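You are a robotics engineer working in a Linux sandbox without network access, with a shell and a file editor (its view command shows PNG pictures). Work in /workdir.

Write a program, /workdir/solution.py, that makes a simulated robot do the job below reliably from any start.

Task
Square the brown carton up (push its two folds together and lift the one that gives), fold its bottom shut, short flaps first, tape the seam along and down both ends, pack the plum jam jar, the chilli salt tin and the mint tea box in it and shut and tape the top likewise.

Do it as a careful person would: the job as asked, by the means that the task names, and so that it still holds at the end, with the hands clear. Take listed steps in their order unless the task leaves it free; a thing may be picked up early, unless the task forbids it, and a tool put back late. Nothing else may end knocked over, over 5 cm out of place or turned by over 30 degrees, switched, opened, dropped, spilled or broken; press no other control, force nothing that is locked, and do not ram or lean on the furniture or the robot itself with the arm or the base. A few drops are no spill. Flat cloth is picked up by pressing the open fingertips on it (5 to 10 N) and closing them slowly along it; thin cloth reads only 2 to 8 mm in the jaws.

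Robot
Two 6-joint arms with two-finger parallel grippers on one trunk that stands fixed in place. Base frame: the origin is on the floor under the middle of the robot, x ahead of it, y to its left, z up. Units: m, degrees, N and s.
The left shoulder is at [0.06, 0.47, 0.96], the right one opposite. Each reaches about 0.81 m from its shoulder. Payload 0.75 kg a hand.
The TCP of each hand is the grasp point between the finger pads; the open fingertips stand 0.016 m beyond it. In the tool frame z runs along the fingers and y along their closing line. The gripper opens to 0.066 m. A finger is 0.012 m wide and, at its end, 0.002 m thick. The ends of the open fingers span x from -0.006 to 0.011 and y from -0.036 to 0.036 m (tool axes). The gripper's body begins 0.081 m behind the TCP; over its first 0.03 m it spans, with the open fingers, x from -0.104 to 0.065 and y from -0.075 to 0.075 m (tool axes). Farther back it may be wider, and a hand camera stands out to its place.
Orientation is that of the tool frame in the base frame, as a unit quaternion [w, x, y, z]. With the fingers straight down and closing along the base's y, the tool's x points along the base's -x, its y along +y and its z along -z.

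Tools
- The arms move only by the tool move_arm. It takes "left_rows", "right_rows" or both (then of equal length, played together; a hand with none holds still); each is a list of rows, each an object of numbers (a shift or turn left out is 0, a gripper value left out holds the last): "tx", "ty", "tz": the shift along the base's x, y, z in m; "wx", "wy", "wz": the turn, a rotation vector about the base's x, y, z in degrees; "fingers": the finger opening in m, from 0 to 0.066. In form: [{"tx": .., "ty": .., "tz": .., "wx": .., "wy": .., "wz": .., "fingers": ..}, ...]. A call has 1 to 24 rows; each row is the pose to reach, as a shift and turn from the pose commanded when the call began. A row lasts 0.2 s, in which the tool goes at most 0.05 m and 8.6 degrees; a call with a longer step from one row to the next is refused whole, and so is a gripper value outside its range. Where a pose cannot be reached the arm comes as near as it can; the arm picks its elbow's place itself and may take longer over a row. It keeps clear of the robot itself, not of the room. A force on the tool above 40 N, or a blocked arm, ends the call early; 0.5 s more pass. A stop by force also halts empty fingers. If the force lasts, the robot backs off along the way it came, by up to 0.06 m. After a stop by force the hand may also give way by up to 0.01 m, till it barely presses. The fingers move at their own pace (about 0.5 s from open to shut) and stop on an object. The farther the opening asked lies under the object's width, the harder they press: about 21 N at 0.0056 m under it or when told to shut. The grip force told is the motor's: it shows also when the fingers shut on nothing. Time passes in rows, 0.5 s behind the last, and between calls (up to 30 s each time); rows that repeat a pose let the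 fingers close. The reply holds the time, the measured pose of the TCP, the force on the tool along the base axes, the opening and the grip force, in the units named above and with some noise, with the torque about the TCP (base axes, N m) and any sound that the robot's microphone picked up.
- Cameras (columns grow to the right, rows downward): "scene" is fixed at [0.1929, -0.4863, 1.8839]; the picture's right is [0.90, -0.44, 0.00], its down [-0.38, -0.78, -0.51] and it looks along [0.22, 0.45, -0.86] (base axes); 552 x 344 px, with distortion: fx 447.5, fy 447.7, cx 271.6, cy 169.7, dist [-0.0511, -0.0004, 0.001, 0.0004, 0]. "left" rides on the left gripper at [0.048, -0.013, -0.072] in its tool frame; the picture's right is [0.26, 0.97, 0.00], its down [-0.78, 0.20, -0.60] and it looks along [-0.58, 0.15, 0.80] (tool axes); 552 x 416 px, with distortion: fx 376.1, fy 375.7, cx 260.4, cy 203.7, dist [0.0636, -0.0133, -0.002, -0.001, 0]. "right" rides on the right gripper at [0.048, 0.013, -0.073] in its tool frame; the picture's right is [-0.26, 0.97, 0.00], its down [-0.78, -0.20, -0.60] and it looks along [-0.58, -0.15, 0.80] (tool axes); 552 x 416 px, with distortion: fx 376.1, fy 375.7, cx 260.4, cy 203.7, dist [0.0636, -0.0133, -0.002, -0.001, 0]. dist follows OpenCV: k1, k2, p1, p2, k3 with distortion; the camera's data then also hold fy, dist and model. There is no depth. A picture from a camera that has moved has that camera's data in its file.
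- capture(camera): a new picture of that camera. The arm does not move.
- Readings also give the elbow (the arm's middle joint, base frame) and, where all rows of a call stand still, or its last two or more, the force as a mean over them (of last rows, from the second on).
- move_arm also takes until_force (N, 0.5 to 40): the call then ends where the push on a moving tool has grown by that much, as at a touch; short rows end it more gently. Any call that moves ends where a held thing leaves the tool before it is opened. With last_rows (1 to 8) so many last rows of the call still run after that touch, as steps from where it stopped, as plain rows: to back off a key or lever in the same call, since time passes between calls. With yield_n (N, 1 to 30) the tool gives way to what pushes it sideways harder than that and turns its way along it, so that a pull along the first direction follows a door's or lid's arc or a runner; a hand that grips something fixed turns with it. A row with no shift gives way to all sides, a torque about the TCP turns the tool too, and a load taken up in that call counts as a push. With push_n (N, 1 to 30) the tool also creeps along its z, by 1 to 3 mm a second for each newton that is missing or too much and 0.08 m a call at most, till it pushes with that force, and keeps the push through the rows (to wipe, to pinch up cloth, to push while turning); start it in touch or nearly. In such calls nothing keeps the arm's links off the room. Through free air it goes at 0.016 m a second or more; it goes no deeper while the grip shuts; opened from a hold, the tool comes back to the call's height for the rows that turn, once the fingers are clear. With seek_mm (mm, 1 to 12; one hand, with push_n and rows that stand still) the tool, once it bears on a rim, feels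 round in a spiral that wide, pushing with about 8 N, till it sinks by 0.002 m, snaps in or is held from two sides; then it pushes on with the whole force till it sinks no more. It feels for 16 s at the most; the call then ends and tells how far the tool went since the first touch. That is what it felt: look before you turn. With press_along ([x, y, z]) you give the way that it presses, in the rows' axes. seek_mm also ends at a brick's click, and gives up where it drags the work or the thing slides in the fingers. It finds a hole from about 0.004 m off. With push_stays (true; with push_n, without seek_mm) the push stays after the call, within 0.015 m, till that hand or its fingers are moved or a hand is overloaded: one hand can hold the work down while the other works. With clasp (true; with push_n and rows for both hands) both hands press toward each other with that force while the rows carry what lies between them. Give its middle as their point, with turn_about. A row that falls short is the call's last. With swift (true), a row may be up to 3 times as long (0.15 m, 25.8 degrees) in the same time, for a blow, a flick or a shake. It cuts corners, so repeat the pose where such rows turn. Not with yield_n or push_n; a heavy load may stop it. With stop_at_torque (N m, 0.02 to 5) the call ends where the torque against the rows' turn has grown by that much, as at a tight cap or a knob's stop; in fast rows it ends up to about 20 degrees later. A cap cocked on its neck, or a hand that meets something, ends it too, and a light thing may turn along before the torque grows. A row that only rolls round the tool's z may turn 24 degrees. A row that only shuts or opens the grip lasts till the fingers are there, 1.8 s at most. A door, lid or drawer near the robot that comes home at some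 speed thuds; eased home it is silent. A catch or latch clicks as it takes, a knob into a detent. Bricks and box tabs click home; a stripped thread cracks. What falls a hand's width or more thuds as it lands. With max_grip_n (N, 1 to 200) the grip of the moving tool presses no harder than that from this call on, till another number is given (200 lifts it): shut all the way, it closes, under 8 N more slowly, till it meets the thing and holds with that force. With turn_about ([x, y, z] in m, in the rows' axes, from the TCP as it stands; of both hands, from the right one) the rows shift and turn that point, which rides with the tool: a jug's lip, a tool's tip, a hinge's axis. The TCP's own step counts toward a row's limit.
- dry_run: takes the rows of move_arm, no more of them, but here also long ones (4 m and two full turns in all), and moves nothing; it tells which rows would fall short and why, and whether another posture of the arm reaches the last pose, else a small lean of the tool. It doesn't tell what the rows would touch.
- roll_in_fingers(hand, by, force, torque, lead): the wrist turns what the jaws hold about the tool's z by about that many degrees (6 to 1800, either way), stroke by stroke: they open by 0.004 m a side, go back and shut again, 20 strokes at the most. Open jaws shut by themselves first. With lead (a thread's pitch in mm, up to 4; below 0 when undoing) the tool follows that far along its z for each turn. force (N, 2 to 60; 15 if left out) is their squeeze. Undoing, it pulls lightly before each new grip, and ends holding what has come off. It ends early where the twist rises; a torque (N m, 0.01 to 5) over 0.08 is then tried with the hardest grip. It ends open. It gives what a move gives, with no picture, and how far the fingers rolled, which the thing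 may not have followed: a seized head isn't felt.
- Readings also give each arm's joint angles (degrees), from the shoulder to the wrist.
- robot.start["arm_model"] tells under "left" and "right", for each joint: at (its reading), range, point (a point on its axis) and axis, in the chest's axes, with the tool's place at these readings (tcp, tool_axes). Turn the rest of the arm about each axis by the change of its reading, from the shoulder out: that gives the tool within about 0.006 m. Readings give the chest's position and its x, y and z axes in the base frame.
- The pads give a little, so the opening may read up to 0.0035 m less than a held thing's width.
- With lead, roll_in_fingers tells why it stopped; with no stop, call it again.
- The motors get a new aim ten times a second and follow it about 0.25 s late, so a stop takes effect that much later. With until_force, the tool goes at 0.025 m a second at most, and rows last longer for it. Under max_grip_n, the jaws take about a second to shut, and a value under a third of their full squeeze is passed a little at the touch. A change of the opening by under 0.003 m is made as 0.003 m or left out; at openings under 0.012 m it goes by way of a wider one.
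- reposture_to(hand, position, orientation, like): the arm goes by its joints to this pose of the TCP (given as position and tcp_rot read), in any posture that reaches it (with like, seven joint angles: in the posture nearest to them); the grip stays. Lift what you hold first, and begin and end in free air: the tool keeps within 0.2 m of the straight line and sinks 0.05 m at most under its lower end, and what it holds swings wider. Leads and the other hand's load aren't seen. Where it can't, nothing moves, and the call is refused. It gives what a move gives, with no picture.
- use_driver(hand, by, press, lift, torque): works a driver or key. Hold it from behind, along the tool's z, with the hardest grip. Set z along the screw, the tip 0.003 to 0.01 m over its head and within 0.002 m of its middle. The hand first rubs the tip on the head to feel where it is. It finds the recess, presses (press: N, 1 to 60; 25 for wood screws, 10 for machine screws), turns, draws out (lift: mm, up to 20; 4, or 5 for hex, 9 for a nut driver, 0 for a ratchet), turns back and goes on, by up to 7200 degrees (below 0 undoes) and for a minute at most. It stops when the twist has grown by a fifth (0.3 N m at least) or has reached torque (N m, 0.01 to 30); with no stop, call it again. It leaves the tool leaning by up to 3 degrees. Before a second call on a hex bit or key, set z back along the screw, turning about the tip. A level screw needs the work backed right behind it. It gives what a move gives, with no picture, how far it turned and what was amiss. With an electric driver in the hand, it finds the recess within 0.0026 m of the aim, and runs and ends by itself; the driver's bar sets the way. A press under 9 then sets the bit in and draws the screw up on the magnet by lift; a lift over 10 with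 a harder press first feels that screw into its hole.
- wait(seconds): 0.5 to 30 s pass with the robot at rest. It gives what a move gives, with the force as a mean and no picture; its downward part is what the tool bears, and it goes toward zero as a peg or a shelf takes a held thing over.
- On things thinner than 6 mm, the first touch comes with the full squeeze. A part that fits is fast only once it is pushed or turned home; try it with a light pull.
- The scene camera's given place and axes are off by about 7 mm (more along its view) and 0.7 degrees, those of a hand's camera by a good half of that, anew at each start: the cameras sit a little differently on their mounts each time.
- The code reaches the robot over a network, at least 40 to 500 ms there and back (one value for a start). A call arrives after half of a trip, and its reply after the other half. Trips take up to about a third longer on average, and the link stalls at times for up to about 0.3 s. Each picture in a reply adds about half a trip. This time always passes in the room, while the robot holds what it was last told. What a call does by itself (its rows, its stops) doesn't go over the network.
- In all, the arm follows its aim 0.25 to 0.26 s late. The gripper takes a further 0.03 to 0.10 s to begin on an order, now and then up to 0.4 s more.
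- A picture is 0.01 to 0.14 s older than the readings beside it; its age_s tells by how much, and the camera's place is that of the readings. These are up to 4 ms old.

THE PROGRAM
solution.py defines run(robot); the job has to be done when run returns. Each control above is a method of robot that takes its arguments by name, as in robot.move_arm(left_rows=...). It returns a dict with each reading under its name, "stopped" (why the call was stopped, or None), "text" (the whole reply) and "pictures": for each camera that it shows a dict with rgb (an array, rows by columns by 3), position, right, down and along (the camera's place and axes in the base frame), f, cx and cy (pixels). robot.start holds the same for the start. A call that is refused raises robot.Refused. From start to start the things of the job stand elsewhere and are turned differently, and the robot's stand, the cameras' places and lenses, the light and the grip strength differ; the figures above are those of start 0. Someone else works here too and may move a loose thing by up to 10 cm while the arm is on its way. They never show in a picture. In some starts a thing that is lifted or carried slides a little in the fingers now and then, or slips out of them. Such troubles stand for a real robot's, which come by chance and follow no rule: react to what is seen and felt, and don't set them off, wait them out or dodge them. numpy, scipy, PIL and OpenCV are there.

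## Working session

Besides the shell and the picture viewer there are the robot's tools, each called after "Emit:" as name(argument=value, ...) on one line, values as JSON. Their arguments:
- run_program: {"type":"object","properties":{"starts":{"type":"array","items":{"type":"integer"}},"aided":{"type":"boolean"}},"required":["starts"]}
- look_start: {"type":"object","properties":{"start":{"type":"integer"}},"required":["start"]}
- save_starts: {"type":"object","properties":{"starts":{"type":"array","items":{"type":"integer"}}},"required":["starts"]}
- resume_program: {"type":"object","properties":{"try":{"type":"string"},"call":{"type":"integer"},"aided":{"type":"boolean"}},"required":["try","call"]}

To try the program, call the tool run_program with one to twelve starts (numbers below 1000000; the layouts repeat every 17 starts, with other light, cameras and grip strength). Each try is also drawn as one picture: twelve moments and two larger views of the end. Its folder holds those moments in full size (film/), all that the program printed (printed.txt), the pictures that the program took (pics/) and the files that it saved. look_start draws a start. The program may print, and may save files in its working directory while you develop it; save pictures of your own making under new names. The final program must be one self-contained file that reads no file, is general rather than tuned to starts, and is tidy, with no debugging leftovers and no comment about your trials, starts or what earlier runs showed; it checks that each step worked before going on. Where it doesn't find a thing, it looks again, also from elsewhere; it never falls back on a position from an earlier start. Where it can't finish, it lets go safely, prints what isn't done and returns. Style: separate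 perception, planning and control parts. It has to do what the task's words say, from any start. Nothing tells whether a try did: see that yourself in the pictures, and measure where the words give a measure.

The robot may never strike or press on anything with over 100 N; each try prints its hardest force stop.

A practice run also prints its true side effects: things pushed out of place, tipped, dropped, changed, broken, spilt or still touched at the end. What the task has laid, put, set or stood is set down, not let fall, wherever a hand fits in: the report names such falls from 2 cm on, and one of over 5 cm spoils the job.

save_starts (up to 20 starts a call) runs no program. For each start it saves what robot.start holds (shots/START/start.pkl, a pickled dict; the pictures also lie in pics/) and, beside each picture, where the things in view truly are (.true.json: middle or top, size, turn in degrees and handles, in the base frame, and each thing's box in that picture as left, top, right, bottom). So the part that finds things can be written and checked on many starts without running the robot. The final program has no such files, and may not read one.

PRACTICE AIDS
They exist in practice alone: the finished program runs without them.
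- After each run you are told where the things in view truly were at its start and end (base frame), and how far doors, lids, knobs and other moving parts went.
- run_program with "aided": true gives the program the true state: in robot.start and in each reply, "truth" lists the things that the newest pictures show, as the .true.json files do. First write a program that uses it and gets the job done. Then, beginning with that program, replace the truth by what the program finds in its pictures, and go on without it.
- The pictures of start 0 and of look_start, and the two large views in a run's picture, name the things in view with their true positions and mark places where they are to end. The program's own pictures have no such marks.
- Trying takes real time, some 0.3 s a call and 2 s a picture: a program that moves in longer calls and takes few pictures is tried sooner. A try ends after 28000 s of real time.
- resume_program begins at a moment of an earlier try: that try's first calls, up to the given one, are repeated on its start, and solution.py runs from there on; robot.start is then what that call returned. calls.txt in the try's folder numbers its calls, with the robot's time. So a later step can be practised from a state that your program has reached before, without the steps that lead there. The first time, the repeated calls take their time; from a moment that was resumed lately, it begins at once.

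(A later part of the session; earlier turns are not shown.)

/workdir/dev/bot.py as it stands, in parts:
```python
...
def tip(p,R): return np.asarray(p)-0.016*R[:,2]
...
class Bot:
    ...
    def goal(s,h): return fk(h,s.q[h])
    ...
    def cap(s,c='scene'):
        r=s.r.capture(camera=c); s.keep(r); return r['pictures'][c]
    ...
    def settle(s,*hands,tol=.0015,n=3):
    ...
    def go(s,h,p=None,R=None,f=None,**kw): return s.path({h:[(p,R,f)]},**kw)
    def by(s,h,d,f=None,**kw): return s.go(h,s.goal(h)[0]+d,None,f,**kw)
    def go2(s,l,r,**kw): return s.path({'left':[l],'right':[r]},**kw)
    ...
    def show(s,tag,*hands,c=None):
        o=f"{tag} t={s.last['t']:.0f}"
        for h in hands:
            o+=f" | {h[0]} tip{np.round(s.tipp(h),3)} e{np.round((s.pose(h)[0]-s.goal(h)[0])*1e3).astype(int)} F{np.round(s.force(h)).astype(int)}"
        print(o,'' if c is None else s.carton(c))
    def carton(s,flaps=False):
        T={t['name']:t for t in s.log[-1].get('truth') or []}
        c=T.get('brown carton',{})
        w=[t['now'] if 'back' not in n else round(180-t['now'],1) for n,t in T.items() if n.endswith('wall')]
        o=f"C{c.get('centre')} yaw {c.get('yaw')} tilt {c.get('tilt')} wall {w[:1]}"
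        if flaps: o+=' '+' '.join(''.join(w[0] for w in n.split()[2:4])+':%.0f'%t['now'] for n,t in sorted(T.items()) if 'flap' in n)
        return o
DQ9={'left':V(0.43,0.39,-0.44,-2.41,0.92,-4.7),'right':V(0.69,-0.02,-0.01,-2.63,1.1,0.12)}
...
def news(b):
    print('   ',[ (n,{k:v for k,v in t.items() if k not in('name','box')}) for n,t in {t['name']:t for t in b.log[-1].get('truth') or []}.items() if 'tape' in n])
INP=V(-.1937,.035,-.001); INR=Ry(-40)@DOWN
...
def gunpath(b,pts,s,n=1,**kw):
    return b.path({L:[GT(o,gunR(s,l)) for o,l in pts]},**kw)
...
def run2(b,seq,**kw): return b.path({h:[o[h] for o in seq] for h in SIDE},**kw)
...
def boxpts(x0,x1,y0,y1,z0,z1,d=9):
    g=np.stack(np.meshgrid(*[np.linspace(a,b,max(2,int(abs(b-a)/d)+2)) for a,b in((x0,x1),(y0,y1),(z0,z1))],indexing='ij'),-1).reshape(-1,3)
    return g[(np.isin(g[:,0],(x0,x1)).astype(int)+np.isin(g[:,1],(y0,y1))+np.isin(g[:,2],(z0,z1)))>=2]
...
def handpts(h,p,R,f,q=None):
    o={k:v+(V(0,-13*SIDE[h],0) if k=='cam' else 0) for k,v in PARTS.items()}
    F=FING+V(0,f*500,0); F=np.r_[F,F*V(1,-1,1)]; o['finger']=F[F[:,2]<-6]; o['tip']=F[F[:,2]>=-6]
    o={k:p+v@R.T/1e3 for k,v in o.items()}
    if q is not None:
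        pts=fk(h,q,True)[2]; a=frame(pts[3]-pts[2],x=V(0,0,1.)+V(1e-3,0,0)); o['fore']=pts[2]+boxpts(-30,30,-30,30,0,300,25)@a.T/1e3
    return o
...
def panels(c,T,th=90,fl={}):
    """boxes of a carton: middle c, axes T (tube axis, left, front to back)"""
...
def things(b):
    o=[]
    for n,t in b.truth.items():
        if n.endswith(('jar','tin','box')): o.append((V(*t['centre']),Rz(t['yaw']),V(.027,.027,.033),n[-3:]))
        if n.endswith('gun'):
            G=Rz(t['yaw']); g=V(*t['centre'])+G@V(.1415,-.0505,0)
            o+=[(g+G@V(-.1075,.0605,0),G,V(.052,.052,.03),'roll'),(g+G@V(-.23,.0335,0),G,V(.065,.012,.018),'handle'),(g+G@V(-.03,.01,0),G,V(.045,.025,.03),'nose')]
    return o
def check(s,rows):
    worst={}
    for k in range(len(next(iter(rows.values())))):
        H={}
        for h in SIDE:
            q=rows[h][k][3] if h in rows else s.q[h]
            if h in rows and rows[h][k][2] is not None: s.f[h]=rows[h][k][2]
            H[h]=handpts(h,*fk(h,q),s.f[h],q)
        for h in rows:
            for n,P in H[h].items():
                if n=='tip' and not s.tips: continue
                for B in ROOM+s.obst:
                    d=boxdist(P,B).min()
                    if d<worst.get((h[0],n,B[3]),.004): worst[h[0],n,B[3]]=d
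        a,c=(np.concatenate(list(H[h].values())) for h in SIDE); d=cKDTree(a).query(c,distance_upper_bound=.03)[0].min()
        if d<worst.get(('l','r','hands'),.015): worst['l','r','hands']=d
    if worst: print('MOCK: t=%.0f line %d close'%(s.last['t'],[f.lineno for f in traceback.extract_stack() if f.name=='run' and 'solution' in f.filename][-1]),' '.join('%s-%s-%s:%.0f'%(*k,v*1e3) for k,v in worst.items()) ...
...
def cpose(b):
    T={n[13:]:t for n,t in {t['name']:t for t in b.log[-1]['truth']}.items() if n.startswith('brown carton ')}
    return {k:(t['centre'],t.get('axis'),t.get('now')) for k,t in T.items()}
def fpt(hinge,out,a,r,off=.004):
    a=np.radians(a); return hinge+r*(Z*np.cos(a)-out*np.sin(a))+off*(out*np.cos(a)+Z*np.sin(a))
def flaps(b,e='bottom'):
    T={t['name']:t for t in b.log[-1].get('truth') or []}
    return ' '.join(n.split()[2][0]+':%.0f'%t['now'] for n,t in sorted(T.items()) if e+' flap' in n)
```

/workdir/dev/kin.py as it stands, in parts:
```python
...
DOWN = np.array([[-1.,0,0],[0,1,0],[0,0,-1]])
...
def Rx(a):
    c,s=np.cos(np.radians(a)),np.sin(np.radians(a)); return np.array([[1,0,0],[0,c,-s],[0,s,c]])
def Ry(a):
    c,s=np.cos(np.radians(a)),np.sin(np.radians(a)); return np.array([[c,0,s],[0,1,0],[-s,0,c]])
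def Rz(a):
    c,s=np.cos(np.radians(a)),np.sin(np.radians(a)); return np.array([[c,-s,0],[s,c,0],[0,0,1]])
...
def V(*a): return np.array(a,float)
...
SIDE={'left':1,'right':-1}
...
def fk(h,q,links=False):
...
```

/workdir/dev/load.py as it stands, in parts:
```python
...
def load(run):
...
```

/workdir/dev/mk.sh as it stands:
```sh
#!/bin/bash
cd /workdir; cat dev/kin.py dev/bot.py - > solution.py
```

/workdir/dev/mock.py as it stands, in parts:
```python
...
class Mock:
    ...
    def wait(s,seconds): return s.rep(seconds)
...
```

```bash
cd /workdir; dev/mk.sh <<'EOF'
def pinch(c,T,f,A,back=0,phi={L:-80,R:-58},up=0):
    o={}
    for h in SIDE:
        Rr=A@Ry(T+phi[h])@DOWN; o[h]=(c+A@Ry(T)@V(-.1095,SIDE[h]*.107,.025*(h==L))-back*Rr[:,2]+up*Z,Rr,f)
    return o
@guarded
def run(robot,S):
    b=S['b']=Bot(robot,DQ9,'032_start9')
    T=b.truth; c=V(.474,.0655,.819); A=Rz(-2); b.obst=panels(c,A)+things(b); b.f={L:0,R:.05}
    b.go2((V(.29,.14,.89),None,0),(V(.34,-.10,.95),None,.05)); b.go2((V(.29,.178,.88),Ry(-60)@DOWN,.05),(V(.30,-.06,.9),Ry(-50)@DOWN,.05))
    run2(b,[pinch(c,0,.05,A,back=.04)]); b.settle(L,R)
    run2(b,[pinch(c,0,.05,A)],speed=.015); run2(b,[pinch(c,0,0,A)]); b.obst=things(b)
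    c1=V(c[0]-.02,.04,.88); c2=V(.35,.03,.885)
    run2(b,[pinch(c1,0,0,A)],speed=.02)
    run2(b,[pinch(c1+(c2-c1)*k,90*k,0,Rz(-2-48*k*k)) for k in np.linspace(0,1,10)[1:]]); A=Rz(-50)
    c2[2]=.8625; c=c2
    run2(b,[pinch(c2,90,0,A)],speed=.01); b.obst=[p for p in panels(c,A@Ry(90)) if p[3] not in('lb','rb')]+things(b); c[2]=.864
    run2(b,[pinch(c2,90,.04,A)],speed=.01); b.cap(); b.show('free',c=1); print(cpose(b).get('left wall'),cpose(b).get('right wall'))
    W=lambda *a:c+A@V(*a)
    def sf(a,r=.05,off=.002):
        o={}
        for h in SIDE:
            s=SIDE[h]; Rr=A@Rx(-s*np.interp(a,[0,90,120,170],[25,18,14,0]))@Ry(-6)@DOWN; o[h]=(tip(fpt(W(.008,s*.107,.0445),A@V(0,s,0),a,np.interp(a,[110,150],[r,.035]),off),Rr),Rr,0)
        return o
    run2(b,[pinch(c2,90,.04,A,up=.03)])
    run2(b,[sf(0,.09,.025),sf(0,.05,.012)]); b.settle(L,R)
    run2(b,[sf(k) for k in np.linspace(0,170,12)[1:]],speed=.02); b.wait(6); b.cap(); print(flaps(b))
    run2(b,[sf(k) for k in np.linspace(170,70,6)[1:]],speed=.02); b.cap(); print(flaps(b),'|',flaps(b,'top'),b.carton())
    def lf(a,r=.062,off=.005):
        o={}
        for h in SIDE:
            s=SIDE[h]; out=A@V(-s,0,0); Rr=A@Ry(-s*np.interp(a,[0,90],[30,35]))@DOWN
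            if h==R: Rr=Rr@Rz(90)
            else: Rr=Rr@Rz(-90)
            o[h]=(tip(fpt(c+out*.077+V(0,0,.0485),out,a,r,off),Rr),Rr,0)
        return o
    b.go2((W(0,.08,.14),None,0),(W(0,-.08,.14),None,0))
    run2(b,[lf(0,.10,.03)]); run2(b,[lf(0,.062,.012)]); b.settle(L,R); b.obst=things(b)
    run2(b,[lf(k) for k in np.linspace(0,90,8)[1:]],speed=.012,F={L:-3*Z,R:-3*Z}); b.wait(8); b.cap(); b.show('long',L,R); print(flaps(b),'|',flaps(b,'top'),b.carton())
    run2(b,[lf(k) for k in np.linspace(90,30,4)[1:]],speed=.012); b.cap(); print(flaps(b),'|',flaps(b,'top'),b.carton()); print(cpose(b))
EOF
python3 dev/mock.py 9 032
```

```text
MOCK: t=80 line 286 close l-finger-lb:-2 r-finger-rb:-2
['solution.py", line 177, in run', 'solution.py", line 289, in run', 'olution.py", line 205, in run2', 'olution.py", line 107, in path'] <run_path>.Unreach: left [0.4435 0.0896 0.9952] None
mock done, t=82
```

```bash
cd /workdir; sed -i 's/,.025\*(h==L))/,0)/; s/c2=V(.35,.03,.885)/c2=V(.34,.045,.878)/; s/L:-80,R:-58/L:-82,R:-62/' solution.py; python3 dev/mock.py 9 032
```

```text
MOCK: t=76 line 285 close l-wrist-platform:-16
MOCK: t=79 line 286 close l-wrist-platform:-16
MOCK: t=80 line 286 close l-wrist-platform:-15 l-finger-lb:-2 r-finger-rb:-2
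MOCK: t=81 line 288 close l-wrist-platform:-2
['solution.py", line 177, in run', 'solution.py", line 292, in run', 'lution.py", line 269, in cpose'] KeyError: 'centre'
mock done, t=88
```

```bash
cd /workdir; python3 - <<'EOF'
s=open('solution.py').read()
s=s.replace("L:-82,R:-62","L:-62,R:-62").replace("c2=V(.34,.045,.878)","c2=V(.34,0,.88)").replace("Rz(-2-48*k*k)) for k in np.linspace(0,1,10)[1:]]); A=Rz(-50)","A) for k in np.linspace(0,1,10)[1:]])\n    c2[2]=.8635; run2(b,[pinch(c2,90,0,A)],speed=.01); ph={L:-100,R:-80}; run2(b,[pinch(c2,90,.03,A),pinch(c2,90,.03,A,phi=ph)]); run2(b,[pinch(c2,90,0,A,phi=ph)]); c3=V(.36,.03,.873)\n    run2(b,[pinch(c2+.01*Z,90,0,A,phi=ph),pinch(c3,90,0,Rz(-50),phi=ph)][:1]+[pinch(c2+.01*Z+(c3-c2-.01*Z)*k,90,0,Rz(-2-48*k),phi=ph) for k in np.linspace(0,1,7)[1:]]); A=Rz(-50); c2=c3")
s=s.replace("run2(b,[pinch(c2,90,0,A)],speed=.01); b.obst","run2(b,[pinch(c2,90,0,A,phi=ph)],speed=.01); b.obst").replace("pinch(c2,90,.04,A)]","pinch(c2,90,.04,A,phi=ph)]").replace("A,up=.03)","A,up=.03,phi=ph)").replace("(t['centre'],t.get('axis'),t.get('now'))","t.get('centre')")
open('solution.py','w').write(s)
s=open('dev/bot.py').read().replace("(t['centre'],t.get('axis'),t.get('now'))","t.get('centre')"); open('dev/bot.py','w').write(s)
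EOF
python3 dev/mock.py 9 032
```

```text
MOCK: t=80 line 286 close l-finger-lb:-2 r-finger-rb:-2
MOCK: t=99 line 303 close l-cam-fb:4 r-cam-fb:4 l-finger-l:-2 r-finger-r:-2
MOCK: t=108 line 304 close l-cam-fb:4 l-finger-l:-1 r-cam-fb:4 r-finger-r:-1
['solution.py", line 177, in run', 'solution.py", line 314, in run', 'olution.py", line 205, in run2', 'olution.py", line 107, in path'] <run_path>.Unreach: right [ 0.4249 -0.0557  1.0249] [ 39.1658  46.6518  27.8035  28.0611 104.8794 180.4843]
mock done, t=111
```

```bash
cd /workdir; sed -i '/if h==R: Rr=Rr@Rz(90)/d; /else: Rr=Rr@Rz(-90)/d' solution.py; python3 dev/mock.py 9 032
```

```text
MOCK: t=80 line 286 close l-finger-lb:-2 r-finger-rb:-2
MOCK: t=99 line 303 close l-cam-fb:4 r-cam-fb:4 l-finger-l:-2 r-finger-r:-2
MOCK: t=108 line 304 close l-cam-fb:4 l-finger-l:-1 r-cam-fb:4 r-finger-r:-1
mock done, t=128
```

Emit:
resume_program(try="032_start9", call=36, aided=true)

```text
start 9: the program ran to its end; ended at 145 s after 34 calls; force stops 0; side effects: none; picture: runs/037_start9/film.png
truly, at the start (base frame, m): brown carton middle [0.415, 0.07, 0.742], turned -90.0 degrees; plum jam jar middle [0.583, -0.303, 0.775], turned 97.0 degrees; brown carton inside top [0.372, 0.07, 0.818], turned -90.0 degrees; chilli salt tin middle [0.494, -0.313, 0.77], turned 97.0 degrees; mint tea box middle [0.404, -0.324, 0.777], turned 97.0 degrees; brown carton left bottom flap middle [0.332, 0.1, 0.748], turned to 0.0 degrees (shut 90.0, open 0.0); brown carton front bottom flap middle [0.328, 0.07, 0.742], turned to 0.0 degrees (shut 90.0, open 0.0); brown carton left wall middle [0.415, 0.1, 0.748], turned to 2.0 degrees (shut 90.0, open 0.0); pantry tray middle [0.494, -0.313, 0.746], turned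 97.0 degrees; brown carton right wall middle [0.414, -0.11, 0.744], turned to 2.0 degrees (shut 90.0, open 0.0); brown carton left top flap middle [0.497, 0.1, 0.748], turned to 0.0 degrees (shut 90.0, open 0.0); brown carton front top flap middle [0.501, 0.07, 0.742], turned to 0.0 degrees (shut 90.0, open 0.0); brown carton back wall middle [0.414, -0.08, 0.751], turned to 178.0 degrees (shut 90.0, open 0.0); brown carton back bottom flap middle [0.328, -0.08, 0.751], turned to 0.0 degrees (shut 90.0, open 0.0); brown carton back top flap middle [0.501, -0.08, 0.751], turned to 0.0 degrees (shut 90.0, open 0.0); red tape gun middle [0.456, 0.35, 0.769], turned 0.0 degrees
truly, at the end (base frame, m): brown carton middle [0.307, 0.086, 0.864], turned -137.0 degrees; plum jam jar middle [0.583, -0.303, 0.775], turned 97.0 degrees; brown carton inside top [0.36, 0.03, 0.906], turned -137.0 degrees; chilli salt tin middle [0.494, -0.313, 0.77], turned 97.0 degrees; mint tea box middle [0.404, -0.324, 0.777], turned 97.0 degrees; brown carton front bottom flap middle [0.328, 0.064, 0.935], turned to 53.0 degrees (shut 90.0, open 0.0); brown carton back bottom flap middle [0.387, -0.009, 0.937], turned to 49.5 degrees (shut 90.0, open 0.0); brown carton left bottom flap middle [0.406, 0.076, 0.908], turned to 90.0 degrees (shut 90.0, open 0.0); brown carton right bottom flap middle [0.308, -0.02, 0.906], turned to 92.8 degrees (shut 90.0, open 0.0); brown carton back wall middle [0.407, -0.031, 0.864], turned to 92.6 degrees (shut 90.0, open 0.0); brown carton left wall middle [0.436, 0.1, 0.864], turned to 87.4 degrees (shut 90.0, open 0.0); brown carton right wall middle [0.279, -0.045, 0.864], turned to 87.4 degrees (shut 90.0, open 0.0); brown carton front top flap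 middle [0.308, 0.085, 0.778], turned to 2.0 degrees (shut 90.0, open 0.0); brown carton back top flap middle [0.407, -0.031, 0.778], turned to -0.8 degrees (shut 90.0, open 0.0); brown carton right top flap middle [0.279, -0.045, 0.782], turned to 0.0 degrees (shut 90.0, open 0.0); red tape gun middle [0.456, 0.35, 0.769], turned 0.0 degrees
truly, parts that move: brown carton left bottom flap turns from 90 (shut) to 0 (open) degrees: 0 at the start, 0 to 147.3 on the way, 90 at the end; brown carton front bottom flap turns from 90 (shut) to 0 (open) degrees: 0 at the start, 0 to 90.3 on the way, 53 at the end; brown carton left wall turns from 90 (shut) to 0 (open) degrees: 2 at the start, 2 to 90.5 on the way, 87.4 at the end; brown carton right wall turns from 90 (shut) to 0 (open) degrees: 2 at the start, 2 to 92.5 on the way, 87.4 at the end; brown carton left top flap turns from 90 (shut) to 0 (open) degrees: 0 at the start, 0 to 0 on the way, 0 at the end; brown carton front top flap turns from 90 (shut) to 0 (open) degrees: 0 at the start, 0 to 4.1 on the way, 2 at the end; brown carton back wall turns from 90 (shut) to 0 (open) degrees: 178 at the start, 87.5 to 178 on the way, 92.6 at the end; brown carton back bottom flap turns from 90 (shut) to 0 (open) degrees: 0 at the start, 0 to 85.6 on the way, 49.5 at the end
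free t=104 C[0.311, 0.09, 0.864] yaw -140.0 tilt 90 wall [90.5] bb:0 bt:0 fb:0 ft:1 lb:0 lt:0 rb:1 rt:0
[0.443, 0.099, 0.864] [0.278, -0.037, 0.864]
b:0 f:0 l:147 r:154
b:0 f:0 l:88 r:93 | b:1 f:0 r:0 C[0.31, 0.087, 0.864] yaw -140.0 tilt 90 wall [89.7]
long t=142 | l tip[0.347 0.041 0.92 ] e[-3  0  2] F[-3  2  8] | r tip[0.39  0.005 0.919] e[ 20 -13   2] F[ 3 -3  6] 
b:86 f:90 l:90 r:93 | b:-2 f:4 r:0 C[0.309, 0.083, 0.864] yaw -137.0 tilt 90 wall [87.8]
b:50 f:53 l:90 r:93 | b:-1 f:2 r:0 C[0.307, 0.086, 0.864] yaw -137.0 tilt 90 wall [87.4]
{'inside': None, 'front bottom flap': [0.328, 0.064, 0.935], 'back bottom flap': [0.387, -0.009, 0.937], 'left bottom flap': [0.406, 0.076, 0.908], 'right bottom flap': [0.308, -0.02, 0.906], 'back wall': [0.407, -0.031, 0.864], 'right wall': [0.279, -0.045, 0.864], 'front top flap': [0.308, 0.085, 0.778], 'back top flap': [0.407, -0.031, 0.778], 'right top flap': [0.279, -0.045, 0.782]}
```

```bash
cd /workdir; sed -n '/^def run/,$p' runs/015_start9/solution.py | cut -c1-240 | head -16; echo; sed -n '/^def run/,$p' runs/016_start9/solution.py | cut -c1-240 | head -12; tail -2 runs/037_start9/calls.txt
```

```text
def run(robot,S):
    b=S['b']=Bot(robot,DQ9); L,R='left','right'
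    b.go(L,V(.36,.33,.95),DOWN,.045)
    def gun():
        g=b.truth['red tape gun']; return g['centre'],g['yaw'],g['tilt']
    for dx,tilt in ((.054,0),(.048,-22),(.04,-35)):
        hp=V(*b.truth['red tape gun']['handles'][0]); Rr=Ry(tilt)@DOWN; p=V(hp[0]+dx,hp[1],.747+.016*np.cos(np.radians(tilt))+.011*abs(np.sin(np.radians(tilt))))
        b.go(L,p-.06*Rr[:,2],Rr,.045); b.settle(L)
        b.go(L,p,Rr,.045,speed=.012); b.settle(L); b.cap(L); b.show('at',L); print(gun())
        b.go(L,None,None,0.); b.wait(.5); print(b.last['left_gripper_width'],b.last['left_grip_force'])
        b.load[L]=(3,V(-.05,0,0))
        b.by(L,V(0,0,.04),speed=.005); b.show('up',L); b.cap(L); print(gun(),b.last['left_ft_torque'])
        b.wait(3); b.cap(L); print(gun())
        b.by(L,V(0,0,-.04),speed=.005); b.load[L]=(0,V(0,0,0)); b.go(L,None,None,.045); b.go(L,p-.06*Rr[:,2],Rr,.045); b.cap(L); print(gun())

def run(robot,S):
    b=S['b']=Bot(robot,DQ9)
    b.go(L,V(.36,.33,.95),DOWN,.045)
    hp=V(*b.truth['red tape gun']['handles'][0]); Rr=Ry(-36)@DOWN; p=V(hp[0]+.04,hp[1],.7665)
    b.go(L,p-.06*Rr[:,2],Rr,.045); b.settle(L)
    b.go(L,p,Rr,.045,speed=.012); b.settle(L)
    b.go(L,None,None,0.); b.wait(.5)
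    b.load[L]=(4,V(-.05,0,.03))
    b.by(L,V(0,0,.04),speed=.008); b.by(L,V(0,0,.2)); b.wait(1); b.cap(L); b.show('up',L); g=b.truth['red tape gun']; print(g)
    G=Rz(g['yaw'])@Ry(g['tilt']); o=V(*g['centre'])+G@V(.1415,-.0505,0); p,Rr=b.pose(L)
    inp,inR=G.T@(p-o),G.T@Rr; print(inp,inR)
    def T(o,G): return (o+G@inp,G@inR,0.)
69 144.3 s move_arm
70 144.8 s capture
```

```bash
cd /workdir; cat >> dev/bot.py <<'EOF'
def pickgun(b):
    g=b.truth['red tape gun']; A=Rz(g['yaw']); hp=V(*g['handles'][0]); Rr=A@Ry(-36)@DOWN; p=hp+A@V(.04,0,0); p[2]=.7665
    b.go(L,p-.06*Rr[:,2]+.1*Z,Rr,.045); b.go(L,p-.06*Rr[:,2],Rr,.045); b.settle(L)
    b.go(L,p,Rr,.045,speed=.012); b.settle(L); b.go(L,None,None,0.); b.wait(.5)
    b.load[L]=(4,V(-.05,0,.03)); b.by(L,V(0,0,.04),speed=.008); b.by(L,V(0,0,.2))
def gunpts(o,G):
    P=np.r_[boxpts(-295,-170,22,45,-17,17),[[-107.5+52*np.cos(a),60.5+52*np.sin(a),z] for a in np.arange(0,6.3,.2) for z in(-25,0,25)],[[x,y,-28] for x,y in np.r_[np.linspace((-185,20),(0,-10),15),np.linspace((-185,75),(-60,75),10),np.linspace((-60,75),(0,10),8)]]]
    return o+P@G.T/1e3
EOF
python3 - <<'EOF'
s=open('/workdir/dev/bot.py').read()
s=s.replace("            H[h]=handpts(h,*fk(h,q),s.f[h],q)\n","            H[h]=handpts(h,*fk(h,q),s.f[h],q)\n            if s.load[h][0]>3.5 and h=='left': p,Rr=fk(h,q); G=Rr@INR.T; H[h]['gun']=gunpts(p-G@INP,G)\n")
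open('/workdir/dev/bot.py','w').write(s)
EOF
dev/mk.sh <<'EOF'
@guarded
def run(robot,S):
    b=S['b']=Bot(robot,DQ9,'037_start9'); b.f={L:0,R:0}
    c=V(.357,.027,.9145); A=Rz(-47.3); W=lambda *a:c+A@V(*a); s=A[:,1]
    b.obst=panels(c-.0505*Z,A@Ry(90),fl=dict(lb=90,rb=90,fb=53,bb=50))+things(b)
    RH=A@Ry(62)@DOWN; bar=lambda n,l,z,f=.04:(W(n,l,z)-RH@V(-.003,0,.016),RH,f)
    b.go2((b.goal(L)[0]+A@V(-.06,0,.05),None,0),(b.goal(R)[0]+A@V(.05,0,.05),None,0))
    b.go(L,V(.30,.33,1.0),DOWN); b.obst=b.obst[:12]; pickgun(b)
    b.go(R,*bar(-.025,.03,.07)); b.settle(R); b.obst=panels(c-.0505*Z,A@Ry(90),fl=dict(lb=90,rb=90,fb=90,bb=90))
    b.go(R,*bar(-.02,.03,0),speed=.01,F={R:-9*Z}); b.cap(); b.show('hold',R); print(flaps(b),'|',flaps(b,'top'),b.carton())
    def G(pts,**k): gunpath(b,[(W(0,l,z),lam) for l,z,lam in pts],s,**k)
    gunpath(b,[(W(-.22,.0,.10),30),(W(-.16,-.16,.05),5)],s); G([(-.15,.02,0),(-.135,-.045,0)]); b.settle(L)
    def tell(t): b.cap(); b.show(t,L); print('    ',flaps(b),b.carton()); news(b)
    G([(-.1205,-.045,0)],speed=.005,F={L:5*s}); tell('wall')
    G([(-.1205,0,0)],speed=.008,F={L:5*s}); tell('edge')
    G([(-.1085-.012*np.cos(a),.012*np.sin(a),0) for a in (.5,1,1.57)]+[(-.06,.012,0)],speed=.008,F={L:-9*Z}); tell('top')
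    b.by(R,A@V(0,0,.02)); b.by(R,A@V(.12,0,.02))
    G([(.03,.012,25),(.1,.012,45)],speed=.012,F={L:-9*Z}); tell('far'); b.cap(R)
EOF
python3 dev/mock.py 9 037
```

```text
MOCK: t=158 line 291 close l-gun-table:-7
MOCK: t=165 line 293 close r-finger-bb:3
['solution.py", line 177, in run', 'solution.py", line 295, in run', 'tion.py", line 196, in gunpath', 'olution.py", line 107, in path'] <run_path>.Unreach: left [0.2574 0.2331 1.1997] [ 29.9028 -36.1424 112.0073  37.6319  61.3316 171.546 ]
mock done, t=167
```

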